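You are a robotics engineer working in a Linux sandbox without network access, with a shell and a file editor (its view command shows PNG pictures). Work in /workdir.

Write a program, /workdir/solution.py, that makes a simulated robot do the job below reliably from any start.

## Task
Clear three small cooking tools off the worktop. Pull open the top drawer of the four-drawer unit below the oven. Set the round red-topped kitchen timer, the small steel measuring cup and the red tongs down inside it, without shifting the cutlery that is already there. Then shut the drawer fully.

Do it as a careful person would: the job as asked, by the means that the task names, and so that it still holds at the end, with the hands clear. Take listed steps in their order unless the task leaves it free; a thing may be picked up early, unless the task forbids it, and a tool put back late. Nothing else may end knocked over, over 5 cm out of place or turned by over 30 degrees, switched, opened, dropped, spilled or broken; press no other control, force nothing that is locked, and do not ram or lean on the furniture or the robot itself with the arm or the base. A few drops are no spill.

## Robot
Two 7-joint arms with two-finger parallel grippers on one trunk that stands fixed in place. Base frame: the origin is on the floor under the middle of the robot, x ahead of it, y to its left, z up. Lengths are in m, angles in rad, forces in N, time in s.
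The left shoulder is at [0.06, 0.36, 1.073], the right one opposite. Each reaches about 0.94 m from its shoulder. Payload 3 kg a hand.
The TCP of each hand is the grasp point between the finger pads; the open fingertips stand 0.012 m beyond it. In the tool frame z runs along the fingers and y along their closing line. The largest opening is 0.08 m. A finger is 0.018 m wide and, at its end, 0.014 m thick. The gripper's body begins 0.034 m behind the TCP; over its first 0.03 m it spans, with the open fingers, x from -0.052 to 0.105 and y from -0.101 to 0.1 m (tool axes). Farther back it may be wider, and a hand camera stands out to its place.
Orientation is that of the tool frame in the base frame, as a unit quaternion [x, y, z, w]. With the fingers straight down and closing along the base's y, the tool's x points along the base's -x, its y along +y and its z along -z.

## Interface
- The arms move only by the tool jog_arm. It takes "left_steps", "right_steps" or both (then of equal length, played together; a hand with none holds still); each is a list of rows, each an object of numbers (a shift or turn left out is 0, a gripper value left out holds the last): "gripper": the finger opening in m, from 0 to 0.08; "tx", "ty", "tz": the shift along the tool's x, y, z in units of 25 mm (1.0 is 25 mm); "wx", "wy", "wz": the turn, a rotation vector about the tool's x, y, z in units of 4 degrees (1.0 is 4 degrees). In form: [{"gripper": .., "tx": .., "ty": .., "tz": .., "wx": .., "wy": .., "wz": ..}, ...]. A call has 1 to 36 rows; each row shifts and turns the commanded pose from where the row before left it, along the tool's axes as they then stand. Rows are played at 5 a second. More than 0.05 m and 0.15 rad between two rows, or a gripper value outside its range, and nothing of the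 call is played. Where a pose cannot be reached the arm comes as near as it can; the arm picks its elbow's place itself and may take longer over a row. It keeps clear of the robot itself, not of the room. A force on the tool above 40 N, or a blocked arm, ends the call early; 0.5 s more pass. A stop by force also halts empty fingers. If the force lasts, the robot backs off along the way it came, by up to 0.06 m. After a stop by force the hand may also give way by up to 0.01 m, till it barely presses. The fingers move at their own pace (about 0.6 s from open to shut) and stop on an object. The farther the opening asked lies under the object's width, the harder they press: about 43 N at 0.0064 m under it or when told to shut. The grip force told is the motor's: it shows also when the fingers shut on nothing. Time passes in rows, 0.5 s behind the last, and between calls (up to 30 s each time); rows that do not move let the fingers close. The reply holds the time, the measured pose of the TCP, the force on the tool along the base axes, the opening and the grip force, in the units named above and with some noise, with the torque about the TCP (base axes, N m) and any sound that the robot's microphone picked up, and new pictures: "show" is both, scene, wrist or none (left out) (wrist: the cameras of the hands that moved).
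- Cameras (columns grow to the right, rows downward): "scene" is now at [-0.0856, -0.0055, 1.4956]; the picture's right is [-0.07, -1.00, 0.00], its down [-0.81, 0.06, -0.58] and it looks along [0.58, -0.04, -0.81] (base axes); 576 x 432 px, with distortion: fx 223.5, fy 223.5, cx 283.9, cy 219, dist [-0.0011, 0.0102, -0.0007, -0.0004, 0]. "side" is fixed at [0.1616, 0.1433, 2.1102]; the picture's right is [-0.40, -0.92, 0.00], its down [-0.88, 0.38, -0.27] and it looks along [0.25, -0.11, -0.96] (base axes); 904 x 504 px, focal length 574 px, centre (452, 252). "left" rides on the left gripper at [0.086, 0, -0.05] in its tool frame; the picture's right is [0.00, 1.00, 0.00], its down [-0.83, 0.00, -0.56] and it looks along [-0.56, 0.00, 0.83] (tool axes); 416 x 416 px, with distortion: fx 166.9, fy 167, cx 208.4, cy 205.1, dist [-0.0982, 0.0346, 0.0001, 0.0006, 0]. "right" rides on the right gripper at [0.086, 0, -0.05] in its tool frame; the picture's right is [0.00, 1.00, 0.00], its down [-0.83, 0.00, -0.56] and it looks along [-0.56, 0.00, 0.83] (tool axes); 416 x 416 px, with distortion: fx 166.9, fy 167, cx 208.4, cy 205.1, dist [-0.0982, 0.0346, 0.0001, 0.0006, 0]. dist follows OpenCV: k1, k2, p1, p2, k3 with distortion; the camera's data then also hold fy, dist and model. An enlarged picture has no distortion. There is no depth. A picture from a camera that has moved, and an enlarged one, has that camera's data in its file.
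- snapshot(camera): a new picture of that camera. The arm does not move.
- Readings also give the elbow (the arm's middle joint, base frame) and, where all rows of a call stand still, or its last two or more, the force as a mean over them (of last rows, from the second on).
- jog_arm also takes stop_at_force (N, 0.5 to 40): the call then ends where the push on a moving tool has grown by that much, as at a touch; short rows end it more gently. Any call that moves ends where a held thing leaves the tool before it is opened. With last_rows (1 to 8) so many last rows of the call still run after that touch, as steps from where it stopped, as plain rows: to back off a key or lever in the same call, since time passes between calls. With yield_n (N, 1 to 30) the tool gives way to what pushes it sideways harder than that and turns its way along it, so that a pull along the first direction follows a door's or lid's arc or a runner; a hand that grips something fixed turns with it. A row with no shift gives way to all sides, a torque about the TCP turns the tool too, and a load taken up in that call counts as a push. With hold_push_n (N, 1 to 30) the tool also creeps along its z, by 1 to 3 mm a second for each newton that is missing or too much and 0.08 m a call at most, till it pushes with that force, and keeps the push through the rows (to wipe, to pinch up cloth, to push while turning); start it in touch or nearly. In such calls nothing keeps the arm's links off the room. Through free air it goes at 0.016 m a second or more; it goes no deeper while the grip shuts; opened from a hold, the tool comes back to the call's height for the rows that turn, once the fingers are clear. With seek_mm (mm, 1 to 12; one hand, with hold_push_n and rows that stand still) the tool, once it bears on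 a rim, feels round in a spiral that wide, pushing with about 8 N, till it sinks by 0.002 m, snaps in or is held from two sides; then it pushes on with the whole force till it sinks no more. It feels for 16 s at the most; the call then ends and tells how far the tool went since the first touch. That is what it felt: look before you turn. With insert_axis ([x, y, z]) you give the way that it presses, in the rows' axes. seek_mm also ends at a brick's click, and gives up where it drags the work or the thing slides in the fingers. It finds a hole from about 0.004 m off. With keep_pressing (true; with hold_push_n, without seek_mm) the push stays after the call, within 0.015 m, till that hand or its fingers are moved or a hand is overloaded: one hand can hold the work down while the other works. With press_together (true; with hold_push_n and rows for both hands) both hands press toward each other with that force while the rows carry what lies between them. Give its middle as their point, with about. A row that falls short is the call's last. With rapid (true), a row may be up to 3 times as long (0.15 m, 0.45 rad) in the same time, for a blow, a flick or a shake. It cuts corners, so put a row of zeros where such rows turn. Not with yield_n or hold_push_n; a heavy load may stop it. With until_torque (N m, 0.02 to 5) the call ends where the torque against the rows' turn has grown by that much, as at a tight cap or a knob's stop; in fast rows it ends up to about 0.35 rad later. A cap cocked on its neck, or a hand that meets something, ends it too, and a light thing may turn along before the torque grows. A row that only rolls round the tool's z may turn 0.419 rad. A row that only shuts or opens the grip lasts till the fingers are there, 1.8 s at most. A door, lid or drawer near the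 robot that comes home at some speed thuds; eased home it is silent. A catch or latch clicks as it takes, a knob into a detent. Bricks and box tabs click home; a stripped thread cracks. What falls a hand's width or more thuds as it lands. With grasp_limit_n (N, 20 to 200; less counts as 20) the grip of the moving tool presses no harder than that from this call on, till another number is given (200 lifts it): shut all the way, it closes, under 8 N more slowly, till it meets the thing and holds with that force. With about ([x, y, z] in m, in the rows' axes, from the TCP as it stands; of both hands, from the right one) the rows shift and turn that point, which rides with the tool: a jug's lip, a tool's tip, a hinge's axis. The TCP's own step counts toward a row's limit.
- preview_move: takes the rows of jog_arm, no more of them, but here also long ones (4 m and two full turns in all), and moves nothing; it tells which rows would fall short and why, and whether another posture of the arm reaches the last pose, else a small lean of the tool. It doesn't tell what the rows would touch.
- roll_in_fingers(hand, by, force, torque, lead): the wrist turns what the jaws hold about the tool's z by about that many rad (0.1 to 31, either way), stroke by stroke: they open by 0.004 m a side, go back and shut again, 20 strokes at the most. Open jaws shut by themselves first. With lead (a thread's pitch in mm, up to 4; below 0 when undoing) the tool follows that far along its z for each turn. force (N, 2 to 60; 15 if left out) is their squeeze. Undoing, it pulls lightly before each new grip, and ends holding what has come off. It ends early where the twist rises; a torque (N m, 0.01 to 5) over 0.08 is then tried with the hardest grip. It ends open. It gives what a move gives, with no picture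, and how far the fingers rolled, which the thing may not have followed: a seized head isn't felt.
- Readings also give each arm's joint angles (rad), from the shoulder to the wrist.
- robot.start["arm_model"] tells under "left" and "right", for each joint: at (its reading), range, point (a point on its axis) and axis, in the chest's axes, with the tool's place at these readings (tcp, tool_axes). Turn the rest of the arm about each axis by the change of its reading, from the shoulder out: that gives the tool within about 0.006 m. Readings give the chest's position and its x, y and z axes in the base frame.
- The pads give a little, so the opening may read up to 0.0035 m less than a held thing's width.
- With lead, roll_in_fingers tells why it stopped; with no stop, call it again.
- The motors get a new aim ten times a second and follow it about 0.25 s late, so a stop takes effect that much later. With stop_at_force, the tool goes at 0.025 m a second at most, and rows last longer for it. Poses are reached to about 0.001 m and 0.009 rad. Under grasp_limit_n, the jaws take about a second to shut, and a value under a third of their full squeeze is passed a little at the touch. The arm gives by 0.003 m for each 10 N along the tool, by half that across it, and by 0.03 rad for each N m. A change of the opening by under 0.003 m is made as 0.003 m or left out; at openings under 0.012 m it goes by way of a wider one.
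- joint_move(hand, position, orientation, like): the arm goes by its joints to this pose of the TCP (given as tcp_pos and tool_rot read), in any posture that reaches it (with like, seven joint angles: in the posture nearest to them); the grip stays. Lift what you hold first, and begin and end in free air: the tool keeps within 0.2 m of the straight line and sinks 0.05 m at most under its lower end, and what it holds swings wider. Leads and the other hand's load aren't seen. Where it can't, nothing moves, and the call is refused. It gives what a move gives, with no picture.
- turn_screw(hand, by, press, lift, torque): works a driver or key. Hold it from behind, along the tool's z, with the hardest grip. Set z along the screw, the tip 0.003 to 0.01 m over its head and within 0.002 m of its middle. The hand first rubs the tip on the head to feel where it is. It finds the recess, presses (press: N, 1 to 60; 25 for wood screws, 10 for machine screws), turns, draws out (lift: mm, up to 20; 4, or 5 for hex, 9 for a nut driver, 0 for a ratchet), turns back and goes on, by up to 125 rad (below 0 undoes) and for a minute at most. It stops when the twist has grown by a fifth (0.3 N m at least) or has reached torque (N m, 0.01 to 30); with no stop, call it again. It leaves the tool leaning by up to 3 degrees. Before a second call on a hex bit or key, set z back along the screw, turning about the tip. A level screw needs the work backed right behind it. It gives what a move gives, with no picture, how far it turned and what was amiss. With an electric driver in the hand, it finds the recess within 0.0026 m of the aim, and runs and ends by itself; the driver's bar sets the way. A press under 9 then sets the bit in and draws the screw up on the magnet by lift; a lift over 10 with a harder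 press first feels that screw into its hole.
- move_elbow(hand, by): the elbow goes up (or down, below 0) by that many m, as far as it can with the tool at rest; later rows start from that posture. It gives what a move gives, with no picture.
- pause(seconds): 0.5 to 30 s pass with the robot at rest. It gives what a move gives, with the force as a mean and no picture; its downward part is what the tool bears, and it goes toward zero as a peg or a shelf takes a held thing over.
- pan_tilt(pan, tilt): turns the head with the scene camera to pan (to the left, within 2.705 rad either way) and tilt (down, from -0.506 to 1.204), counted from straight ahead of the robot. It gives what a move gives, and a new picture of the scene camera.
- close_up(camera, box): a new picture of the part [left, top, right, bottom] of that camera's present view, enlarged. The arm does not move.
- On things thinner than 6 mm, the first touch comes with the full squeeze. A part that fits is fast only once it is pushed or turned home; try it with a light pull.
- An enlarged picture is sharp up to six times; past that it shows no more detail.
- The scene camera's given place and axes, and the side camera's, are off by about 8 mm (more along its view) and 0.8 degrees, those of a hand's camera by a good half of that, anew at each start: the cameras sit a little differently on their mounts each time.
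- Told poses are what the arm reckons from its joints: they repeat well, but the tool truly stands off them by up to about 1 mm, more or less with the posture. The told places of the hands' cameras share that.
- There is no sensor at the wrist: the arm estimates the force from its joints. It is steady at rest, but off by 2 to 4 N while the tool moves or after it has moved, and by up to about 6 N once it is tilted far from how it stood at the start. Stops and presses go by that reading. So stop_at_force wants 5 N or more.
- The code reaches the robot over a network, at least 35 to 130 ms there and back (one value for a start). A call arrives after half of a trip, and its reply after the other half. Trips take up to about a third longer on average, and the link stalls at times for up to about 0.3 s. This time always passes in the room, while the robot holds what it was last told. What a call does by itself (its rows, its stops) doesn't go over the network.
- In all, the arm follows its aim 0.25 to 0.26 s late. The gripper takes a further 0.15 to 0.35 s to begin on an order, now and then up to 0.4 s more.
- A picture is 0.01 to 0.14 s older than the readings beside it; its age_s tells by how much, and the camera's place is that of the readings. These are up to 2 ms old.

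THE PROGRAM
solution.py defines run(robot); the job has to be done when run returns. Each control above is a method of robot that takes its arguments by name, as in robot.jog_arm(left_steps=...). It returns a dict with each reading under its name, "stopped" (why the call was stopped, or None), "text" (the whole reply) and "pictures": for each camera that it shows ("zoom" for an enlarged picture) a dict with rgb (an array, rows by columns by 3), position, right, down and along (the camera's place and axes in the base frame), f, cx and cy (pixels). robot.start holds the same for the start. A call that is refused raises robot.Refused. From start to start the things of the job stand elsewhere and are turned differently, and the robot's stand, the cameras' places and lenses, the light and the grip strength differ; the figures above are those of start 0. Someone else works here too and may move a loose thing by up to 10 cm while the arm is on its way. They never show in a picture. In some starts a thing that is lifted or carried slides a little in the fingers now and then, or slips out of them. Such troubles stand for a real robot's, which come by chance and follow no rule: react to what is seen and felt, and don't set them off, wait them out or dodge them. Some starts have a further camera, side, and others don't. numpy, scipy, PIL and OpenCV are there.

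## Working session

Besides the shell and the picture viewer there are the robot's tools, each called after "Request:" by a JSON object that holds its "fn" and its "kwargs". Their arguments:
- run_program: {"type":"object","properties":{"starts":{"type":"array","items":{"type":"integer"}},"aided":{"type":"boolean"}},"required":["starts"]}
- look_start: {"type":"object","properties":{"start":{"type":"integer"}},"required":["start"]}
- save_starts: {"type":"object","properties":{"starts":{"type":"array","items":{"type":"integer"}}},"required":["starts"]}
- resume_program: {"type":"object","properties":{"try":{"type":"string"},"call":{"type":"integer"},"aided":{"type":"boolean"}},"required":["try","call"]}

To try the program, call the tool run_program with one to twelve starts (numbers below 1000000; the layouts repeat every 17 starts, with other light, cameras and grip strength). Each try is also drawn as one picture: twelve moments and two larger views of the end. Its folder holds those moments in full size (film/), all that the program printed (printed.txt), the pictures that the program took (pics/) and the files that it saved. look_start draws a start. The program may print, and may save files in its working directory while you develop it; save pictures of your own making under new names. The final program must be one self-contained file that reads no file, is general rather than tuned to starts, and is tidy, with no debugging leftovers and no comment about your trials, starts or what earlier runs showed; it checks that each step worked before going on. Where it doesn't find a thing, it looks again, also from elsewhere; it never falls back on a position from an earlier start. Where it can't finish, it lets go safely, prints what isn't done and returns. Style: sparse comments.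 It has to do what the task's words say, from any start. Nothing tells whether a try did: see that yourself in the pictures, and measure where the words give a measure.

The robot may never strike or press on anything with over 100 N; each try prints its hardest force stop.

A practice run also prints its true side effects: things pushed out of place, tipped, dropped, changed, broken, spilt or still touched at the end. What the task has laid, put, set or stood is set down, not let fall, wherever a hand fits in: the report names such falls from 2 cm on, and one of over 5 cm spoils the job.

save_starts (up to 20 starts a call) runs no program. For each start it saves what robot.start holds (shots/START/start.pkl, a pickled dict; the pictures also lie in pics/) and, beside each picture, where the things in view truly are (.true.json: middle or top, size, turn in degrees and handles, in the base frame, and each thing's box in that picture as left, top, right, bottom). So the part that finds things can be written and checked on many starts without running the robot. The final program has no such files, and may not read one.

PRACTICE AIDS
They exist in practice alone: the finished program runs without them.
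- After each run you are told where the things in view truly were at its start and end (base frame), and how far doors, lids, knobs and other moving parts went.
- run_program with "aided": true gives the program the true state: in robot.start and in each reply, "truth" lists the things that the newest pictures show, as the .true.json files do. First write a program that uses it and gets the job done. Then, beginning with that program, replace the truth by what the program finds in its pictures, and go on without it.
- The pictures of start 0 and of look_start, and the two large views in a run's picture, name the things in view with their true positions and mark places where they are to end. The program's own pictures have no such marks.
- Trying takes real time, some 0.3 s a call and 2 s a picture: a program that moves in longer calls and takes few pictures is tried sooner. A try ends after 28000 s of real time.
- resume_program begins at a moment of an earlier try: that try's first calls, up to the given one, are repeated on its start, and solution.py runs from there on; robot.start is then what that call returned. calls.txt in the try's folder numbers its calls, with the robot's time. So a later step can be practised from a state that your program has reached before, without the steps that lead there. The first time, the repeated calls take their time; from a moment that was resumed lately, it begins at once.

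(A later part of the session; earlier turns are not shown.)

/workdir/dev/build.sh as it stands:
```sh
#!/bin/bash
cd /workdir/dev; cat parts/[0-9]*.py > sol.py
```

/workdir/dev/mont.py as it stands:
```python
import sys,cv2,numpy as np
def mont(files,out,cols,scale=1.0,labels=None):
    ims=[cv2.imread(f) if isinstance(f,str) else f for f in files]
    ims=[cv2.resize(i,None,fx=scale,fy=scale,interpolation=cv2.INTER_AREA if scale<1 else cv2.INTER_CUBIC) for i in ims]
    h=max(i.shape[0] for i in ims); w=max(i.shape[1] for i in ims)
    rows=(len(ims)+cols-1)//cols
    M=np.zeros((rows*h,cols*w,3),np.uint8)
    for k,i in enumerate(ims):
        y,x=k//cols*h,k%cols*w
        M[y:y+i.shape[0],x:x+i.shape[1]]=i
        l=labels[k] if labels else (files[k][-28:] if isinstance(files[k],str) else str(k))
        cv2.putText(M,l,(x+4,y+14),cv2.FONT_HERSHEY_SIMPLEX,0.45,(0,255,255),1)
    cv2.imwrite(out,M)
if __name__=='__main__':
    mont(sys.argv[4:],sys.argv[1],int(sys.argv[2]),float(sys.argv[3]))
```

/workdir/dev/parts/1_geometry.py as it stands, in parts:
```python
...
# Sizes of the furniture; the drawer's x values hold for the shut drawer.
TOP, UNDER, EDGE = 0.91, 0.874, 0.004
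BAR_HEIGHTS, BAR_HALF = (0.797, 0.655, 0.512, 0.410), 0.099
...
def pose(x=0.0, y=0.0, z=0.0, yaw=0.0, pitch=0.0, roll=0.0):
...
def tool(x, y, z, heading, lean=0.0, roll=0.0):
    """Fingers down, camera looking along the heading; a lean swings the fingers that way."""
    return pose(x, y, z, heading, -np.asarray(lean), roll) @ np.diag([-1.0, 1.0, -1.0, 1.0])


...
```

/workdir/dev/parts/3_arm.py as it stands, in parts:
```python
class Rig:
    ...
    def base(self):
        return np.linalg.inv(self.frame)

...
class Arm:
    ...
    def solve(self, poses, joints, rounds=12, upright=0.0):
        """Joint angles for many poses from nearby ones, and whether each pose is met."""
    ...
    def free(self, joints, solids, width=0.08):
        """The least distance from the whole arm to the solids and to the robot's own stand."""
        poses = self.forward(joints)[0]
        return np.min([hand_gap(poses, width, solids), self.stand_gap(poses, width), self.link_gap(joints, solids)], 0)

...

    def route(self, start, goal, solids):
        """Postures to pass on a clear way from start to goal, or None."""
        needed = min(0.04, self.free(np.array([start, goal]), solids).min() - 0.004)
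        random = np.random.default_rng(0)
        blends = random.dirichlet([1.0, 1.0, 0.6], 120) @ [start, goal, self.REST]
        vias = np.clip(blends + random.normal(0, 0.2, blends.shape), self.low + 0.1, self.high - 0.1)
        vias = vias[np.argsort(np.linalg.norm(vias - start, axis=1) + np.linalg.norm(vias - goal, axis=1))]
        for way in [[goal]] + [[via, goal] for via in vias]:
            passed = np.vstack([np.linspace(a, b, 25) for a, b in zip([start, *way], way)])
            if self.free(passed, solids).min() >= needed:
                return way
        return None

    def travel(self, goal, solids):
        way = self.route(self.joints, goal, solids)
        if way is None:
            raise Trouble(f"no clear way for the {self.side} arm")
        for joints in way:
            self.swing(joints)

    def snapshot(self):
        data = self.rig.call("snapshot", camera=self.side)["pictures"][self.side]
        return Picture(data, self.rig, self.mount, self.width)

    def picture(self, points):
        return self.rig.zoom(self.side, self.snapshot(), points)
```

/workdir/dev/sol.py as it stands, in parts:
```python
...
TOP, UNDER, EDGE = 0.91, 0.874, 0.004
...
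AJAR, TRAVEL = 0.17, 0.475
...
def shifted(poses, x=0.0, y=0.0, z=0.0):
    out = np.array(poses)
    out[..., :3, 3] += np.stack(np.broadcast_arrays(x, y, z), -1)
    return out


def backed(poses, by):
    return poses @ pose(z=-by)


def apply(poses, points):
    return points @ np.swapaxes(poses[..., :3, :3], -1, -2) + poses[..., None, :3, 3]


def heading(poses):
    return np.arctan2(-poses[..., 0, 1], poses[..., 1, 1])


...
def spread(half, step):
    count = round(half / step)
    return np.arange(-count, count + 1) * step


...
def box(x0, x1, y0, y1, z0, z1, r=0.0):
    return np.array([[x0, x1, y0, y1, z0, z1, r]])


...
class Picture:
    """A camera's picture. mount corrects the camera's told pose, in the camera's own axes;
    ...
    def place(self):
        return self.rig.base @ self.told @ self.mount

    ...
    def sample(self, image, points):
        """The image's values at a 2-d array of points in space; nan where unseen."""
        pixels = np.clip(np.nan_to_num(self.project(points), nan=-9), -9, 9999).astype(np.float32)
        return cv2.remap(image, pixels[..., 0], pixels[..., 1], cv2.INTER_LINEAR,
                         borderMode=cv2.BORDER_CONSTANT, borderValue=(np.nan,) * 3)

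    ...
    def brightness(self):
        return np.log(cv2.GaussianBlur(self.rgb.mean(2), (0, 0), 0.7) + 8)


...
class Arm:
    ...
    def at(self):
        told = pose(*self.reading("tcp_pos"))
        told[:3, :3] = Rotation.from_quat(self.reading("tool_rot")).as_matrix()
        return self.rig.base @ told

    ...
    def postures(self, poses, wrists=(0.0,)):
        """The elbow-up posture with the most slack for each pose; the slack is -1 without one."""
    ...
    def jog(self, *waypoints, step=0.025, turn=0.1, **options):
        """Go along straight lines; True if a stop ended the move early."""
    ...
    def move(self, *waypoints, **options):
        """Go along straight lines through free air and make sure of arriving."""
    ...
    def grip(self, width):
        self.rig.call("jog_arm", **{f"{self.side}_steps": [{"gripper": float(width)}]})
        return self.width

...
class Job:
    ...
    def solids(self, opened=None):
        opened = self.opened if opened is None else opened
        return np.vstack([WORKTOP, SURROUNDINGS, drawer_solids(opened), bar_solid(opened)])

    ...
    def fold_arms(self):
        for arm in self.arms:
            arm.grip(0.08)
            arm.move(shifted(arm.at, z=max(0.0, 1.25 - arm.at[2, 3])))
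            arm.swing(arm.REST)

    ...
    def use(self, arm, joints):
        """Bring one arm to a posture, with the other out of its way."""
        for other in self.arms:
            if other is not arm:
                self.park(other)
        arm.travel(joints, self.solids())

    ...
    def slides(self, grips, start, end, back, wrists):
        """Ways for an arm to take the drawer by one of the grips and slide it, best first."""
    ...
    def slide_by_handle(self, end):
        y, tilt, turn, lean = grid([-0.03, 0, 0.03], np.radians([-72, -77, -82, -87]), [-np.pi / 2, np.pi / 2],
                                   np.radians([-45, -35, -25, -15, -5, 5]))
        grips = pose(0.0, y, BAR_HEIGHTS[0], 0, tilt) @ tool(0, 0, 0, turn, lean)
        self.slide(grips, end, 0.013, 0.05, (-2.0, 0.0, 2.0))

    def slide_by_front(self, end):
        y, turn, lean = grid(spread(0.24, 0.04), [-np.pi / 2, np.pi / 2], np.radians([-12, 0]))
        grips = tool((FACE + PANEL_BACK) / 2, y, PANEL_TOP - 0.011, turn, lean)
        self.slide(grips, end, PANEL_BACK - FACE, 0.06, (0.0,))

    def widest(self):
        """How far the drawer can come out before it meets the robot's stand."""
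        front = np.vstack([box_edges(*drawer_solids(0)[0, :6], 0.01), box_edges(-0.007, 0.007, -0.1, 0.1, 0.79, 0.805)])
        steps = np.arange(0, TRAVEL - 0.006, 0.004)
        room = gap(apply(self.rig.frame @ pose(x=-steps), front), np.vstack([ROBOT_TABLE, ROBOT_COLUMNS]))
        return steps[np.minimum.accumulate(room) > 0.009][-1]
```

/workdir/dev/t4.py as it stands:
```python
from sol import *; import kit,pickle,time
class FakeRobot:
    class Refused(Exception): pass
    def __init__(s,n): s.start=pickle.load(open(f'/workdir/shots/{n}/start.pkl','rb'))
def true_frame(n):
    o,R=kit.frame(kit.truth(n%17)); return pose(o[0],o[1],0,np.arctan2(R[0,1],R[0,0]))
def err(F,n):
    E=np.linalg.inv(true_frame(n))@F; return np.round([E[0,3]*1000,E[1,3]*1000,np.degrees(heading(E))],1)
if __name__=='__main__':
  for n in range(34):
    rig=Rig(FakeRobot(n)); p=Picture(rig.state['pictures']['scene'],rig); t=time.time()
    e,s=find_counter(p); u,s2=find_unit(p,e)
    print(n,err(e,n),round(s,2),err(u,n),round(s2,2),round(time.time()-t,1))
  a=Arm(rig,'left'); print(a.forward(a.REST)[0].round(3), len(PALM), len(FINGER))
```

```bash
cd /workdir/dev; python3 - <<'E'
s=open('parts/3_arm.py').read()
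a=s.index('    def route('); b=s.index('    def travel(')
s=s[:a]+'''    def route(self, start, goal, solids):
        """Postures to pass on a clear way from start to goal, or None."""
        at_ends = self.free(np.array([start, goal]), solids)

        def clear(froms, tos):
            passed = np.linspace(*np.broadcast_arrays(froms, tos), 22)
            away = np.linalg.norm(passed[..., None, :] - [start, goal], axis=-1)
            needed = np.minimum((at_ends - 0.006 + 0.02 * away).min(-1), 0.04)
            return (self.free(passed, solids) >= needed).all(0)

        if clear(start, goal):
            return [goal]
        random = np.random.default_rng(0)
        for noise in (0.2, 0.3, 0.4, 0.5):
            blends = random.dirichlet([0.6, 0.6, 0.4], 150) @ [start, goal, self.REST]
            vias = np.clip(blends + random.normal(0, noise, blends.shape), self.low + 0.1, self.high - 0.1)
            vias = vias[self.free(vias, solids) > 0.04]
            ways = np.array(list(itertools.product(vias[clear(start, vias)], vias[clear(vias, goal)]))).reshape(-1, 2, 7)
            lengths = np.linalg.norm([ways[:, 0] - start, ways[:, 1] - ways[:, 0], goal - ways[:, 1]], axis=2).sum(0)
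            ways = ways[np.argsort(lengths)[:150]]
            for way in ways[clear(ways[:, 0], ways[:, 1])]:
                return [*way, goal]
        return None

'''+s[b:]
open('parts/3_arm.py','w').write(s)
E
./build.sh; cat > t7.py <<'E'
from t4 import *
np.set_printoptions(precision=2,suppress=True,linewidth=200)
for n in (0,1,2,4,7,13):
    j=Job(FakeRobot(n)); j.rig.frame=true_frame(n); t=time.time(); w=j.widest()
    old=j.solids
    j.solids=lambda opened=None: np.vstack([old(opened),box(0.04,0.35,0.15,0.85,TOP,TOP+0.06)])
    last={a:a.REST for a in j.arms}
    def slide(grips,end,th,back,wr):
        o=j.slides(grips,j.opened,end,back,wr); m,arm,q,g,sh=o[0]; t=time.time()
        print(n,len(o),arm.side,'%.2f'%m,q,'y %.2f'%g[1,3],'route',len(arm.route(last[arm],q,j.solids()) or []),'%.1f'%(time.time()-t)); j.opened=end
        last[arm]=arm.solve(backed(shifted(g,x=-end),back)[None],q[None],30)[0][0]
    j.slide=slide
    j.slide_by_handle(AJAR); j.slide_by_front(w); j.slide_by_front(AJAR); j.slide_by_handle(0)
E
python3 t7.py
cat > data.py <<'E'
from sol import *
import pickle,glob,time
np.set_printoptions(precision=3,suppress=True,linewidth=200)
class FR:
    def __init__(s,f): s.frame=f; s.base=np.linalg.inv(f)
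def load(path,true=True):
    S=pickle.load(open(path+'/saved.pkl','rb')); out={}
    for k,v in S.items():
        p=Picture(v['data'],FR(v['true'] if true else v['frame']),v['mount'],v['opening']); p.v=v; out[k]=p
    return out
def tru(p,name):
    t=p.v['truth'][name]; c=apply(p.rig.base,np.array([t['centre']]))[0]
    return c,np.radians(t['yaw'])-heading(p.rig.frame)
RUNS=sorted(r[:-10] for r in glob.glob('/workdir/runs/*/saved.pkl'))
E
cat > t9.py <<'E'
from data import *
# bias of the hand camera: centroid of the timer's red top against truth
for r in RUNS:
    P=load(r)
    for k in ('kitchen timer','survey0'):
        p=P[k]; c,_=tru(p,'kitchen timer')
        xs=spread(0.045,0.0005); pts=np.stack(np.broadcast_arrays(c[0]+xs[:,None],c[1]+xs[None],0.965),-1)
        im=p.sample(p.rgb,pts); red=(im[...,0]-im[...,1])/(im[...,0]+im[...,1]+20)>0.35
        m=cv2.morphologyEx(red.astype(np.uint8),cv2.MORPH_OPEN,cv2.getStructuringElement(cv2.MORPH_ELLIPSE,(61,61)))
        if m.sum()<100: continue
        i,jx=np.nonzero(m); e=np.array([xs[i].mean(),xs[jx].mean(),0])
        T=p.v['tool']; R=(p.rig.base@p.v['frame']@T)[:3,:3]
        print(r[-11:],k[:7],'err',e[:2]*1000,'tool axes',(R.T@e)*1000,'r',round(np.sqrt(m.sum()/np.pi)*0.5,1),'eye',p.place[:3,3]-[c[0],c[1],0.965])
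E
python3 t9.py
```

```text
0 89 left 0.96 [ 0.98  0.97  0.02  1.54 -2.01  1.01  1.  ] y 0.00 route 3 0.9
0 20 left 1.08 [ 0.8   0.5   0.05  1.77 -0.03  0.87 -0.7 ] y 0.08 route 3 0.7
0 20 left 1.08 [ 1.35  0.14 -0.05  2.34  0.01  0.67 -0.29] y 0.08 route 1 0.0
0 94 left 0.96 [ 1.24  0.81  0.03  1.85 -1.83  1.21  1.1 ] y 0.00 route 3 0.6
1 42 right 1.10 [ 0.19  1.1   0.04  1.32  2.23  0.89 -1.03] y 0.00 route 3 1.4
1 51 right 1.10 [ 0.29  0.82 -0.02  1.24  0.02  1.09  1.05] y 0.00 route 3 1.2
1 51 right 1.10 [ 0.09  0.13 -0.1   2.34  0.02  0.67  0.76] y 0.00 route 1 0.0
1 45 right 1.09 [-0.2   0.79  0.25  1.99  2.14  1.06 -1.35] y 0.03 route 3 1.2
2 53 right 1.10 [-0.19  0.94  0.33  1.7   2.09  0.91 -1.26] y 0.00 route 3 1.4
2 53 right 1.10 [ 0.22  0.53 -0.02  1.73  0.01  0.88  0.98] y 0.00 route 3 1.1
2 53 right 1.10 [-0.12 -0.03 -0.05  2.56 -0.    0.61  0.62] y 0.00 route 1 0.0
2 53 right 1.10 [-0.35  0.71  0.18  2.15  1.99  1.2  -1.35] y 0.00 route 3 0.9
4 78 left 1.10 [ 0.65  1.16  0.04  1.24 -1.53  1.47  0.81] y 0.00 route 3 1.0
4 79 left 1.09 [ 0.45  0.53  0.03  1.73 -0.02  0.88 -0.29] y 0.04 route 3 0.8
4 79 left 1.10 [ 0.92  0.58  0.02  1.65 -0.01  0.91  0.15] y 0.00 route 1 0.0
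4 83 left 1.10 [ 0.91  1.17  0.04  1.21 -1.34  1.65  0.83] y 0.00 route 3 0.7
7 60 right 1.10 [ 0.    1.06  0.39  1.54  2.31  0.88 -1.41] y 0.00 route 3 1.0
7 71 right 1.10 [ 0.42  0.65 -0.03  1.52  0.02  0.97  1.17] y 0.00 route 3 0.7
7 71 right 1.10 [ 0.15 -0.03 -0.    2.56 -0.    0.61  0.93] y 0.00 route 1 0.0
7 62 right 1.10 [-0.09  0.72  0.23  2.14  2.29  1.12 -1.44] y 0.00 route 3 0.9
13 23 right 0.93 [ 0.55  0.82 -0.19  1.98 -2.41  1.17  1.43] y 0.03 route 3 0.8
13 22 left 1.06 [ 0.74  0.91 -0.05  1.07  0.05  1.16 -0.88] y 0.12 route 1 0.0
13 23 left 1.06 [ 1.11  0.3  -0.06  2.1   0.03  0.74 -0.53] y 0.12 route 1 0.0
13 25 right 0.93 [ 0.53  0.63  0.04  2.48 -2.32  1.51  1.52] y 0.03 route 1 0.0Traceback (most recent call last):
  File "/workdir/dev/t9.py", line 6, in <module>
    p=P[k]; c,_=tru(p,'kitchen timer')
      ~^^^
KeyError: 'kitchen timer'
```

```bash
cd /workdir/dev; rm ../runs/006_start6/saved.pkl; python3 t9.py
```

```text
/007_start6 kitchen err [0.917 0.791] tool axes [0.007 1.207 0.099] r 27.1 eye [0.005 0.007 0.177]
/007_start6 survey0 err [-2.589 -1.171] tool axes [2.46  1.398 0.263] r 28.2 eye [-0.056 -0.011  0.296]
/009_start0 kitchen err [ 0.529 -1.849] tool axes [ 1.076 -1.581  0.203] r 27.3 eye [-0.004 -0.     0.176]
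/009_start0 survey0 err [ 3.448 -2.324] tool axes [ 1.287 -3.892  0.7  ] r 27.4 eye [0.065 0.091 0.297]
/009_start1 kitchen err [-0.092 -2.431] tool axes [ 0.903 -2.221  0.408] r 26.1 eye [-0.002 -0.005  0.185]
/009_start1 survey0 err [-0.004 -9.58 ] tool axes [ 7.424 -5.498  2.536] r 23.4 eye [ 0.001 -0.237  0.304]
009_start10 kitchen err [ 0.931 -0.723] tool axes [-0.091  1.173 -0.064] r 26.9 eye [-0.011  0.003  0.187]
009_start10 survey0 err [-3.408 -3.648] tool axes [ 1.321 -4.812  0.157] r 28.0 eye [-0.112 -0.063  0.312]
009_start13 kitchen err [-0.308 -1.835] tool axes [ 0.069  1.859 -0.04 ] r 28.0 eye [-0.028 -0.014  0.157]
009_start13 survey0 err [ 2.011 -1.489] tool axes [1.351 1.859 0.992] r 27.3 eye [-0.107 -0.092  0.301]
009_start15 kitchen err [ 1.187 -2.642] tool axes [ 1.284 -2.584  0.242] r 26.8 eye [0.002 0.004 0.177]
009_start15 survey0 err [-0.097 -4.974] tool axes [ 3.906 -2.786  1.315] r 26.8 eye [ 0.026 -0.137  0.301]
/009_start2 kitchen err [ 1.669 -1.865] tool axes [ 0.389 -2.471  0.077] r 25.9 eye [0.002 0.007 0.174]
/009_start2 survey0 err [-0.874 -1.85 ] tool axes [ 1.958 -0.362  0.47 ] r 27.7 eye [-0.133 -0.232  0.298]
/009_start4 kitchen err [-0.267  0.265] tool axes [ 0.361 -0.038  0.097] r 26.4 eye [-0.005  0.002  0.18 ]
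/009_start4 survey0 err [ 1.125 -6.705] tool axes [-4.098 -5.405 -0.462] r 24.7 eye [ 0.037 -0.214  0.305]
/009_start7 kitchen err [ 0.395 -4.186] tool axes [ 2.945 -2.947  0.564] r 26.7 eye [-0.004  0.004  0.172]
/009_start7 survey0 err [-1.239 -5.717] tool axes [ 5.175 -2.277  1.501] r 27.3 eye [-0.043 -0.057  0.296]
```

```bash
cd /workdir/dev; cat > t10.py <<'E'
from data import *
from mont import mont
ims=[]
for r in RUNS:
    P=load(r)
    for k in ('kitchen timer','measuring cup','survey1'):
        p=P[k]; e=p.place[:3,3]
        xs=spread(0.02,0.00025); ys=e[1]+spread(0.06,0.002)
        im=p.sample(p.brightness(),np.stack(np.broadcast_arrays(xs[:,None],ys[None],TOP),-1))
        if np.isnan(im).mean()>0.3: continue
        prof=np.nanmean(im,1); g=np.abs(np.gradient(prof)); print(r[-7:],k[:5],'edge x %.1f'%(xs[np.nanargmax(g)]*1000),'eye',e,end=' | ')
    print()
E
python3 t10.py 2>/dev/null
```

```text
_start6 measu edge x 3.8 eye [0.15  0.635 1.152] | _start6 surve edge x 3.3 eye [0.092 0.631 1.261] | 
_start0 kitch edge x 2.5 eye [0.031 0.205 1.141] | _start0 measu edge x 5.8 eye [0.076 0.571 1.153] | _start0 surve edge x 5.0 eye [0.101 0.615 1.262] | 
_start1 kitch edge x 4.5 eye [0.094 0.538 1.15 ] | _start1 surve edge x 5.2 eye [0.098 0.626 1.269] | 
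start10 measu edge x 4.5 eye [0.21  0.507 1.161] | start10 surve edge x 1.5 eye [0.089 0.61  1.274] | 
start13 measu edge x 10.0 eye [0.168 0.704 1.163] | start13 surve edge x 5.2 eye [0.09  0.615 1.268] | 
start15 kitch edge x 3.5 eye [0.074 0.442 1.142] | start15 measu edge x 4.2 eye [0.142 0.723 1.145] | start15 surve edge x 2.5 eye [0.099 0.622 1.266] | 
_start2 measu edge x 6.5 eye [0.08  0.4   1.148] | _start2 surve edge x 7.2 eye [0.099 0.625 1.263] | 
_start4 kitch edge x 2.3 eye [0.051 0.511 1.145] | _start4 surve edge x 4.8 eye [0.094 0.627 1.267] | 
_start7 measu edge x 4.8 eye [0.109 0.649 1.141] | _start7 surve edge x 2.3 eye [0.093 0.621 1.261] | 
```

```bash
cd /workdir/dev; cat > t11.py <<'E'
from data import *
from mont import mont
ims=[];L=[]
for r in RUNS[:8]:
    P=load(r)
    for k,z in (('tongs',0.925),):
        p=P[k]; c,yaw=tru(p,k)
        F=pose(c[0],c[1],z,yaw)
        u,v=np.meshgrid(spread(0.16,0.0005),spread(0.065,0.0005))
        im=p.sample(p.rgb,apply(F,np.stack([u,v,0*u],-1).reshape(-1,3)).reshape(u.shape+(3,)))
        im=np.nan_to_num(im).astype(np.uint8)[...,::-1].copy()
        for i in range(0,641,40): cv2.line(im,(i,250),(i,260),(255,255,255),1)
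        cv2.line(im,(0,130),(10,130),(255,255,255),1)
        ims.append(im); L.append(r[-7:]+str(apply(np.linalg.inv(F),p.place[None,:3,3])[0].round(2)))
mont(ims,'m1.png',2,1.0,L)
E
python3 t11.py
```

```text
(no output)
```

View /workdir/dev/m1.png

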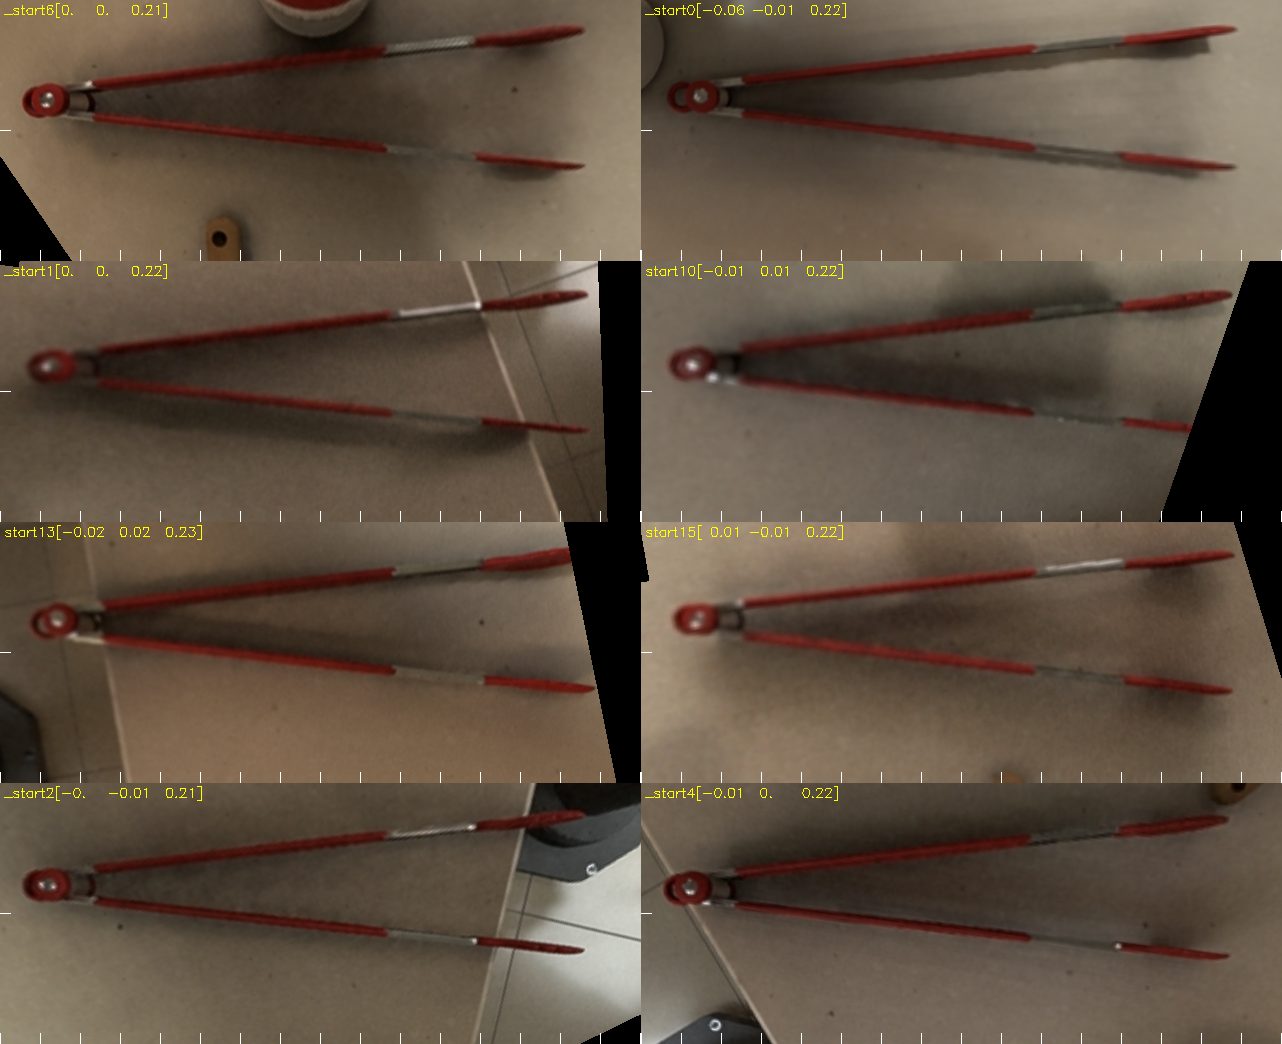

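```bash
cd /workdir; sed -i 's/TOP, UNDER, EDGE = 0.91, 0.874/TOP, UNDER, EDGE = 0.91, 0.87/' dev/parts/1_geometry.py; dev/build.sh; cat > dev/probe.py <<'E'
import sys; sys.path.insert(0,'/workdir/dev')
from sol import *
import pickle, traceback
np.set_printoptions(precision=3,suppress=True,linewidth=200)
def run(robot):
    j=Job(robot); rig=j.rig; T={}
    call=rig.call
    def spy(name,**a):
        r=call(name,**a)
        for t in r.get('truth') or []: T[t['name']]=t
        return r
    rig.call=spy
    for t in robot.start['truth']: T[t['name']]=t
    d=T['top drawer']; a=-np.array(d['axis'][:2]); rig.frame=TF=pose(*d['handles'][0][:2],0,np.arctan2(a[1],a[0]))
    old=j.solids
    j.solids=lambda opened=None: np.vstack([old(opened),box(0.04,0.35,0.15,0.85,TOP,TOP+0.06)])
    def P(n):
        t=T[n]; c=apply(rig.base,np.array([t['centre']]))[0]; p=pose(c[0],c[1],TOP,np.radians(t['yaw'])-heading(TF))
        return p@{'kitchen timer':pose(),'measuring cup':pose(-0.0435),'tongs':pose(-0.136,0.015)}[n]
    def say(w,n):
        rig.call('snapshot',camera='left'); t=T[n]; print(w,n[-5:],apply(rig.base,np.array([t['centre']]))[0],t['yaw'],t['tilt'],t['foot_top_z'],'w',arm.width,rig.state['left_gripper_force'],'z %.4f'%arm.at[2,3],'dial',T['dial']['now'])
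    arm=j.arms[0]; j.fold_arms()
    for n,gs,op in (('kitchen timer',[tool(0,0,0.024,h,0.3) for h in np.arange(0,6.2,0.5)],0.08),
                 ('measuring cup',[tool(0.09,0,0.05,h,0) for h in (0,np.pi)],0.045),
                 ('measuring cup',[tool(0,s*0.037,0.043,h,0) for h in (0,np.pi) for s in (1,-1)],0.035),
                 ('tongs',[tool(0.11,0,0.018,h,0) for h in (0,np.pi)],0.06),
                 ('tongs',[tool(0.045,0,0.018,h,0) for h in (0,np.pi)],0.05)):
      try:
        G=P(n)@np.array(gs); q,sl=arm.postures(shifted(G,z=0.1)); k=sl.argmax(); g=G[k]
        j.use(arm,q[k]); arm.grip(op); arm.move(g,step=0.012,stop_at_force=8); say('before',n)
        arm.grip(0); say('gripped',n); arm.move(shifted(g,z=0.06),step=0.012); say('lifted',n)
        arm.move(shifted(g,z=0.06)@pose(yaw=0.6),shifted(g,z=0.06),shifted(g,z=0.012)); say('shaken',n)
        st=arm.jog(shifted(g,z=-0.004),step=0.002,stop_at_force=6); say(f'down {st}',n)
        arm.grip(op); say('open',n); arm.move(shifted(g,z=0.1)); say('end',n)
      except Exception: traceback.print_exc(file=sys.stdout)
E
cat > solution.py <<'E'
import sys; sys.path.insert(0,'/workdir/dev')
from probe import run
E
```

```text
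(no output)
```

Request:
{"fn": "run_program", "kwargs": {"starts": [7], "aided": true}}

```text
start 7: the program ran to its end; ended at 93 s after 67 calls; force stops 0; side effects: tongs/arm is still touched; picture: runs/010_start7/film.png
truly, at the start (base frame, m): top drawer middle [0.973, 0.174, 0.779], slid to 0.0 (shut 0.0, open 0.475); kitchen timer middle [0.644, 0.351, 0.927], turned -105.0 degrees; measuring cup middle [0.414, 0.538, 0.936], turned 45.0 degrees; tongs middle [0.753, 0.274, 0.925], turned 29.0 degrees; dial middle [0.644, 0.351, 0.958], turned to 0.0 degrees (shut 0.0, open 355.0)
truly, at the end (base frame, m): top drawer middle [0.973, 0.174, 0.779], slid to 0.0 (shut 0.0, open 0.475); kitchen timer middle [0.601, 0.397, 0.927], turned -46.0 degrees; measuring cup middle [0.413, 0.535, 0.936], turned 48.0 degrees; tongs middle [0.752, 0.27, 0.925], turned 27.0 degrees; dial middle [0.601, 0.397, 0.958], turned to 0.5 degrees (shut 0.0, open 355.0); wooden spatula middle [0.849, 0.552, 0.916], turned 39.0 degrees; pot holder middle [0.969, 0.0, 0.916]; second drawer middle [0.973, 0.174, 0.635], slid to 0.0 (shut 0.0, open 0.475)
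truly, parts that move: top drawer slides from 0 (shut) to 475 (open) mm: 0 at the start, 0 to 0 on the way, 0 at the end; dial turns from 0 (shut) to 355 (open) degrees: 0 at the start, 0 to 0.7 on the way, 0.5 at the end; oven door turns from 0 (shut) to 88 (open) degrees: 0 at the start, 0 to 0 on the way, 0 at the end; right base cupboard door turns from 0 (shut) to 108 (open) degrees: 0 at the start, 0 to 0 on the way, 0 at the end; second drawer slides from 0 (shut) to 475 (open) mm: 0 at the start, 0 to 0 on the way, 0 at the end
 force on the tool changed by as much as was asked; the commanded pose now lies on the row's line, as far along as the tool got
before g cup [0.107 0.653 0.936] 45.0 0 [0.91, 0.962] w 0.0449 0.0 z 0.9601 dial 0.5
gripped g cup [0.107 0.653 0.936] 45.0 0 [0.91, 0.962] w 0.0185 29.8 z 0.9601 dial 0.5
lifted g cup [0.107 0.653 0.996] 45.0 0 [0.97, 1.022] w 0.0185 29.7 z 1.0207 dial 0.5
shaken g cup [0.107 0.653 0.947] 44.0 0 [0.921, 0.973] w 0.0185 30.2 z 0.9711 dial 0.5
down False g cup [0.107 0.653 0.936] 45.0 2 [0.907, 0.964] w 0.0185 30.1 z 0.9583 dial 0.5
open g cup [0.105 0.653 0.936] 45.0 0 [0.91, 0.962] w 0.0446 0.0 z 0.9563 dial 0.5
end g cup [0.105 0.653 0.936] 45.0 0 [0.91, 0.962] w 0.0446 0.1 z 1.0604 dial 0.5
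before g cup [0.105 0.653 0.936] 45.0 0 [0.91, 0.962] w 0.0356 0.0 z 0.9524 dial 0.5
gripped g cup [0.104 0.654 0.937] 48.0 1 [0.91, 0.964] w 0.004 29.9 z 0.9540 dial 0.5
lifted g cup [0.105 0.653 0.994] 48.0 4 [0.965, 1.023] w 0.0036 30.2 z 1.0138 dial 0.5
shaken g cup [0.104 0.653 0.946] 48.0 5 [0.917, 0.975] w 0.0036 30.2 z 0.9652 dial 0.5
down True g cup [0.104 0.653 0.938] 48.0 4 [0.909, 0.967] w 0.0036 29.8 z 0.9569 dial 0.5
open g cup [0.104 0.651 0.936] 48.0 0 [0.91, 0.962] w 0.0356 0.0 z 0.9563 dial 0.5
end g cup [0.104 0.651 0.936] 48.0 0 [0.91, 0.962] w 0.0356 0.0 z 1.0531 dial 0.5
before tongs [0.159 0.226 0.925] 29.0 0 [0.91, 0.94] w 0.0594 0.1 z 0.9281 dial 0.5
gripped tongs [0.161 0.235 0.925] 22.0 0 [0.91, 0.94] w 0.004 30.4 z 0.9273 dial 0.5
lifted tongs [0.162 0.235 0.985] 23.0 0 [0.97, 1.001] w 0.004 30.3 z 0.9877 dial 0.5
shaken tongs [0.163 0.235 0.938] 22.0 0 [0.922, 0.954] w 0.004 29.9 z 0.9399 dial 0.5
down True tongs [0.163 0.235 0.925] 23.0 0 [0.91, 0.94] w 0.004 30.1 z 0.9273 dial 0.5
open tongs [0.156 0.224 0.925] 27.0 0 [0.91, 0.94] w 0.0601 0.0 z 0.9274 dial 0.5
end tongs [0.156 0.224 0.925] 27.0 0 [0.91, 0.94] w 0.0601 0.2 z 1.0279 dial 0.5
Traceback (most recent call last):
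  File "/workdir/dev/probe.py", line 30, in run
    j.use(arm,q[k]); arm.grip(op); arm.move(g,step=0.012,stop_at_force=8); say('before',n)
                                   ~~~~~~~~^^^^^^^^^^^^^^^^^^^^^^^^^^^^^^
  File "/workdir/dev/sol.py", line 487, in move
    raise Trouble(f"the {self.side} hand was stopped: {self.rig.state['stopped']}")
sol.Trouble: the left hand was stopped: stopped in row 9 (left hand): the force on the tool changed by as much as was asked; the commanded pose now lies on the row's line, as far along as the tool got
```

```bash
cd /workdir; head -16 runs/010_start7/printed.txt | cut -c1-170; ls runs/010_start7/pics | grep png | tr '\n' ' '; f=($(ls runs/010_start7/pics/*left.png)); python3 dev/mont.py dev/m1.png 5 0.75 ${f[1]} ${f[2]} ${f[3]} ${f[4]} ${f[6]} ${f[10]} ${f[16]} ${f[17]} ${f[22]} ${f[24]}
```

```text
Traceback (most recent call last):
  File "/workdir/dev/probe.py", line 30, in run
    j.use(arm,q[k]); arm.grip(op); arm.move(g,step=0.012,stop_at_force=8); say('before',n)
                                   ~~~~~~~~^^^^^^^^^^^^^^^^^^^^^^^^^^^^^^
  File "/workdir/dev/sol.py", line 487, in move
    raise Trouble(f"the {self.side} hand was stopped: {self.rig.state['stopped']}")
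sol.Trouble: the left hand was stopped: stopped in row 9 (left hand): the force on the tool changed by as much as was asked; the commanded pose now lies on the row's line
before g cup [0.107 0.653 0.936] 45.0 0 [0.91, 0.962] w 0.0449 0.0 z 0.9601 dial 0.5
gripped g cup [0.107 0.653 0.936] 45.0 0 [0.91, 0.962] w 0.0185 29.8 z 0.9601 dial 0.5
lifted g cup [0.107 0.653 0.996] 45.0 0 [0.97, 1.022] w 0.0185 29.7 z 1.0207 dial 0.5
shaken g cup [0.107 0.653 0.947] 44.0 0 [0.921, 0.973] w 0.0185 30.2 z 0.9711 dial 0.5
down False g cup [0.107 0.653 0.936] 45.0 2 [0.907, 0.964] w 0.0185 30.1 z 0.9583 dial 0.5
open g cup [0.105 0.653 0.936] 45.0 0 [0.91, 0.962] w 0.0446 0.0 z 0.9563 dial 0.5
end g cup [0.105 0.653 0.936] 45.0 0 [0.91, 0.962] w 0.0446 0.1 z 1.0604 dial 0.5
before g cup [0.105 0.653 0.936] 45.0 0 [0.91, 0.962] w 0.0356 0.0 z 0.9524 dial 0.5
gripped g cup [0.104 0.654 0.937] 48.0 1 [0.91, 0.964] w 0.004 29.9 z 0.9540 dial 0.5
000_left.png 000_right.png 000_scene.png 000_side.png 019_left.png 021_left.png 023_left.png 026_left.png 028_left.png 030_left.png 033_left.png 042_left.png 044_left.png 047_left.png 050_left.png 052_left.png 054_left.png 056_left.png 063_left.png 065_left.png 067_left.png 070_left.png 072_left.png 074_left.png 077_left.png 
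```

View /workdir/dev/m1.png

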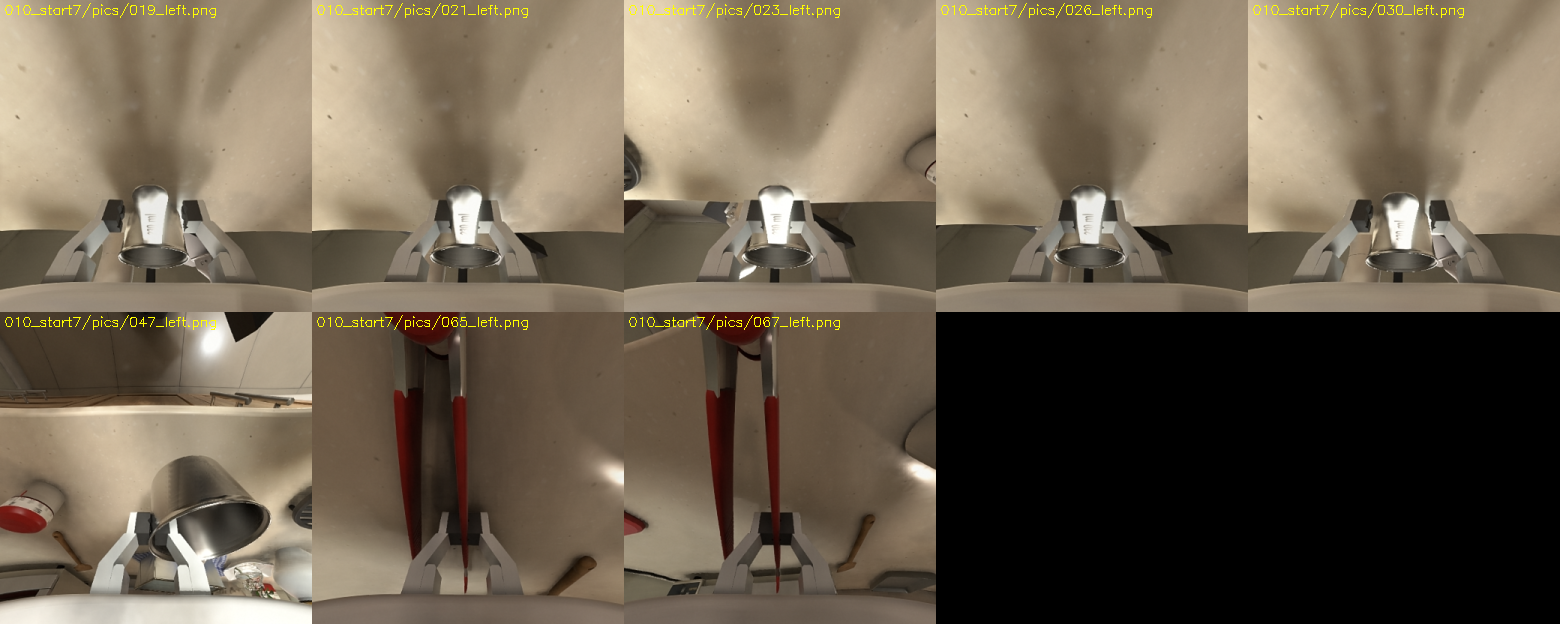

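```bash
cd /workdir; head -18 runs/010_start7/calls.txt | tr '\n' ';'; ls runs/010_start7/film; cat > dev/probe2.py <<'E'
import sys; sys.path.insert(0,'/workdir/dev')
from sol import *
import pickle, traceback
np.set_printoptions(precision=3,suppress=True,linewidth=200)
def run(robot):
    j=Job(robot); rig=j.rig; T={}
    call=rig.call
    def spy(name,**a):
        r=call(name,**a)
        for t in r.get('truth') or []: T[t['name']]=t
        return r
    rig.call=spy
    for t in robot.start['truth']: T[t['name']]=t
    d=T['top drawer']; a=-np.array(d['axis'][:2]); rig.frame=TF=pose(*d['handles'][0][:2],0,np.arctan2(a[1],a[0]))
    old=j.solids
    j.solids=lambda opened=None: np.vstack([old(opened),box(0.04,0.35,0.15,0.85,TOP,TOP+0.06)])
    def P(n):
        t=T[n]; c=apply(rig.base,np.array([t['centre']]))[0]; p=pose(c[0],c[1],TOP,np.radians(t['yaw'])-heading(TF))
        return p@{'kitchen timer':pose(),'measuring cup':pose(-0.0435),'tongs':pose(-0.136,-0.015)}[n]
    def say():
        rig.call('snapshot',camera='left'); print('%.1f'%rig.state['time_s'],arm.at[:3,3],[P(n)[:2,3] for n in ('kitchen timer','measuring cup','tongs')])
    arm=j.arms[0]; j.fold_arms(); say()
    n='kitchen timer'; gs=[tool(0,0,0.024,h,0.3) for h in np.arange(0,6.2,0.5)]
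    G=P(n)@np.array(gs); q,sl=arm.postures(shifted(G,z=0.25)); k=sl.argmax(); g=G[k]
    j.use(arm,q[k]); say()
    for z in (0.2,0.16,0.13,0.1,0.08,0.06): arm.move(shifted(g,z=z)); say()
E
sed -i 's/from probe /from probe2 /' solution.py
```

```text
1 0.8 s jog_arm;2 2.2 s jog_arm;3 4.0 s joint_move;4 4.8 s jog_arm;5 5.7 s jog_arm;6 7.3 s joint_move;7 9.9 s joint_move;8 11.7 s joint_move;9 13.4 s joint_move;10 14.2 s jog_arm;11 18.9 s jog_arm;12 20.8 s joint_move;13 22.1 s jog_arm;14 26.6 s jog_arm;15 26.7 s snapshot;16 27.9 s jog_arm;17 27.9 s snapshot;18 29.5 s jog_arm;00_0s.png
01_6s.png
02_19s.png
03_27s.png
04_33s.png
05_44s.png
06_52s.png
07_66s.png
08_73s.png
09_80s.png
10_93s.png
11_93s.png
```

Request:
{"fn": "run_program", "kwargs": {"starts": [7], "aided": true}}

```text
start 7: the program ran to its end; ended at 18 s after 22 calls; force stops 0; side effects: none; picture: runs/011_start7/film.png
truly, at the start (base frame, m): top drawer middle [0.973, 0.174, 0.779], slid to 0.0 (shut 0.0, open 0.475); kitchen timer middle [0.644, 0.351, 0.927], turned -105.0 degrees; measuring cup middle [0.414, 0.538, 0.936], turned 45.0 degrees; tongs middle [0.753, 0.274, 0.925], turned 29.0 degrees; dial middle [0.644, 0.351, 0.958], turned to 0.0 degrees (shut 0.0, open 355.0)
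truly, at the end (base frame, m): top drawer middle [0.973, 0.174, 0.779], slid to 0.0 (shut 0.0, open 0.475); kitchen timer middle [0.644, 0.351, 0.927], turned -105.0 degrees; measuring cup middle [0.414, 0.538, 0.936], turned 45.0 degrees; tongs middle [0.753, 0.274, 0.925], turned 29.0 degrees; dial middle [0.644, 0.351, 0.958], turned to 0.0 degrees (shut 0.0, open 355.0); wooden spatula middle [0.849, 0.552, 0.916], turned 39.0 degrees
truly, parts that move: top drawer slides from 0 (shut) to 475 (open) mm: 0 at the start, 0 to 0 on the way, 0 at the end; dial turns from 0 (shut) to 355 (open) degrees: 0 at the start, 0 to 0 on the way, 0 at the end; oven door turns from 0 (shut) to 88 (open) degrees: 0 at the start, 0 to 0 on the way, 0 at the end
7.8 [-0.029  0.537  1.277] [array([0.137, 0.358]), array([0.063, 0.653]), array([0.025, 0.249])]
11.5 [0.137 0.358 1.184] [array([0.137, 0.358]), array([0.063, 0.653]), array([0.025, 0.249])]
12.7 [0.137 0.358 1.133] [array([0.137, 0.358]), array([0.063, 0.653]), array([0.025, 0.249])]
13.7 [0.138 0.358 1.094] [array([0.137, 0.358]), array([0.063, 0.653]), array([0.025, 0.249])]
14.8 [0.137 0.358 1.065] [array([0.137, 0.358]), array([0.063, 0.653]), array([0.025, 0.249])]
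15.8 [0.137 0.358 1.034] [array([0.137, 0.358]), array([0.063, 0.653]), array([0.025, 0.249])]
16.8 [0.138 0.358 1.014] [array([0.137, 0.358]), array([0.063, 0.653]), array([0.025, 0.249])]
17.6 [0.138 0.358 0.995] [array([0.137, 0.358]), array([0.063, 0.653]), array([0.025, 0.249])]
```

```bash
cd /workdir; python3 - <<'E'
s=open('dev/probe.py').read()
s=s.replace("pose(-0.136,0.015)","pose(-0.136,-0.015)")
a=s.index("    for n,gs,op in"); b=s.index("      try:")
s=s[:a]+'''    hs=np.arange(0,6.2,0.5)
    for n,gs,op in (('kitchen timer',[tool(0,0,0.031,h,0.0) for h in hs],0.08),
                 ('kitchen timer',[tool(0,0,0.036,h,0.5) for h in hs],0.08),
                 ('tongs',[tool(0.12,0,0.018,h,0) for h in (0,np.pi)],0.06),
                 ('tongs',[tool(0.04,0,0.018,h,0) for h in (0,np.pi)],0.045)):
'''+s[b:]
s=s.replace("arm.move(g,step=0.012,stop_at_force=8); say","arm.move(backed(g,0.06)); print(arm.jog(g,step=0.004,stop_at_force=6),np.linalg.inv(g)@arm.at[:,3]); say")
s=s.replace("arm.move(shifted(g,z=0.1)); say('end',n)","arm.move(backed(g,0.06),shifted(g,z=0.1)); say('end',n)")
open('dev/probe.py','w').write(s)
E
sed -i 's/from probe2 /from probe /' solution.py
```

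```text
(no output)
```

Request:
{"fn": "run_program", "kwargs": {"starts": [7], "aided": true}}

```text
start 7: the program ran to its end; ended at 100 s after 81 calls; force stops 0; side effects: none; picture: runs/012_start7/film.png
truly, at the start (base frame, m): top drawer middle [0.973, 0.174, 0.779], slid to 0.0 (shut 0.0, open 0.475); kitchen timer middle [0.644, 0.351, 0.927], turned -105.0 degrees; measuring cup middle [0.414, 0.538, 0.936], turned 45.0 degrees; tongs middle [0.753, 0.274, 0.925], turned 29.0 degrees; dial middle [0.644, 0.351, 0.958], turned to 0.0 degrees (shut 0.0, open 355.0)
truly, at the end (base frame, m): top drawer middle [0.973, 0.174, 0.779], slid to 0.0 (shut 0.0, open 0.475); kitchen timer middle [0.646, 0.352, 0.927], turned -104.0 degrees; measuring cup middle [0.414, 0.538, 0.936], turned 45.0 degrees; tongs middle [0.754, 0.273, 0.925], turned 29.0 degrees; dial middle [0.646, 0.352, 0.958], turned to 0.0 degrees (shut 0.0, open 355.0); pot holder middle [0.969, 0.0, 0.916]; wooden spatula middle [0.849, 0.552, 0.916], turned 39.0 degrees
truly, parts that move: top drawer slides from 0 (shut) to 475 (open) mm: 0 at the start, 0 to 0 on the way, 0 at the end; dial turns from 0 (shut) to 355 (open) degrees: 0 at the start, 0 to 0 on the way, 0 at the end; oven door turns from 0 (shut) to 88 (open) degrees: 0 at the start, 0 to 0 on the way, 0 at the end; second drawer slides from 0 (shut) to 475 (open) mm: 0 at the start, 0 to 0 on the way, 0 at the end
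7] -105.0 0 [0.91, 0.944] w 0.0799 0.0 z 0.9422 dial 0.0
gripped timer [0.138 0.357 0.927] -105.0 0 [0.91, 0.944] w 0.0617 30.1 z 0.9424 dial -0.0
lifted timer [0.139 0.358 0.986] -105.0 1 [0.968, 1.003] w 0.0617 30.3 z 1.0013 dial -0.0
shaken timer [0.137 0.358 0.938] -105.0 1 [0.92, 0.955] w 0.0617 30.0 z 0.9527 dial -0.0
down True timer [0.138 0.357 0.927] -104.0 0 [0.91, 0.945] w 0.0617 29.7 z 0.9424 dial -0.0
open timer [0.138 0.357 0.927] -104.0 0 [0.91, 0.944] w 0.0799 0.1 z 0.9424 dial -0.0
end timer [0.138 0.357 0.927] -104.0 0 [0.91, 0.944] w 0.0799 0.1 z 1.0405 dial -0.0
False [-0.001  0.001  0.     1.   ]
before timer [0.138 0.357 0.927] -104.0 0 [0.91, 0.944] w 0.0799 0.1 z 0.9459 dial -0.0
gripped timer [0.139 0.356 0.927] -104.0 0 [0.91, 0.944] w 0.0617 30.2 z 0.9459 dial 0.0
lifted timer [0.139 0.357 0.987] -104.0 0 [0.97, 1.005] w 0.0617 30.0 z 1.0061 dial 0.0
shaken timer [0.139 0.358 0.939] -105.0 0 [0.922, 0.957] w 0.0617 29.8 z 0.9577 dial 0.0
down True timer [0.139 0.357 0.927] -104.0 0 [0.91, 0.944] w 0.0617 29.8 z 0.9457 dial 0.0
open timer [0.139 0.357 0.927] -104.0 0 [0.91, 0.944] w 0.0799 0.1 z 0.9457 dial 0.0
end timer [0.139 0.357 0.927] -104.0 0 [0.91, 0.944] w 0.0799 0.0 z 1.0457 dial 0.0
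False [-0.    -0.001  0.001  1.   ]
before tongs [0.16  0.226 0.925] 29.0 0 [0.91, 0.94] w 0.0597 0.1 z 0.9270 dial 0.0
gripped tongs [0.154 0.211 0.925] 22.0 0 [0.91, 0.94] w 0.0119 30.5 z 0.9272 dial 0.0
lifted tongs [0.154 0.209 0.985] 22.0 0 [0.97, 1.001] w 0.0119 30.0 z 0.9878 dial 0.0
shaken tongs [0.155 0.21  0.937] 22.0 0 [0.922, 0.953] w 0.0119 29.9 z 0.9396 dial 0.0
down True tongs [0.154 0.211 0.925] 22.0 0 [0.91, 0.94] w 0.0119 30.1 z 0.9272 dial 0.0
open tongs [0.16  0.225 0.925] 28.0 0 [0.91, 0.94] w 0.0601 0.0 z 0.9272 dial 0.0
end tongs [0.16  0.225 0.925] 28.0 0 [0.91, 0.94] w 0.0601 0.1 z 1.0283 dial 0.0
False [ 0.    -0.001  0.001  1.   ]
before tongs [0.16  0.225 0.925] 28.0 0 [0.91, 0.94] w 0.0452 0.1 z 0.9269 dial 0.0
gripped tongs [0.154 0.208 0.925] 21.0 0 [0.91, 0.94] w 0.0149 30.2 z 0.9271 dial 0.0
lifted tongs [0.156 0.209 0.986] 21.0 1 [0.97, 1.002] w 0.0149 29.6 z 0.9883 dial 0.0
shaken tongs [0.155 0.207 0.938] 21.0 0 [0.922, 0.953] w 0.0149 29.9 z 0.9402 dial 0.0
down False tongs [0.156 0.21  0.925] 22.0 0 [0.91, 0.94] w 0.0149 30.0 z 0.9272 dial 0.0
open tongs [0.16  0.225 0.925] 29.0 0 [0.91, 0.94] w 0.0449 0.0 z 0.9271 dial 0.0
end tongs [0.16  0.225 0.925] 29.0 0 [0.91, 0.94] w 0.0449 0.2 z 1.0279 dial 0.0
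```

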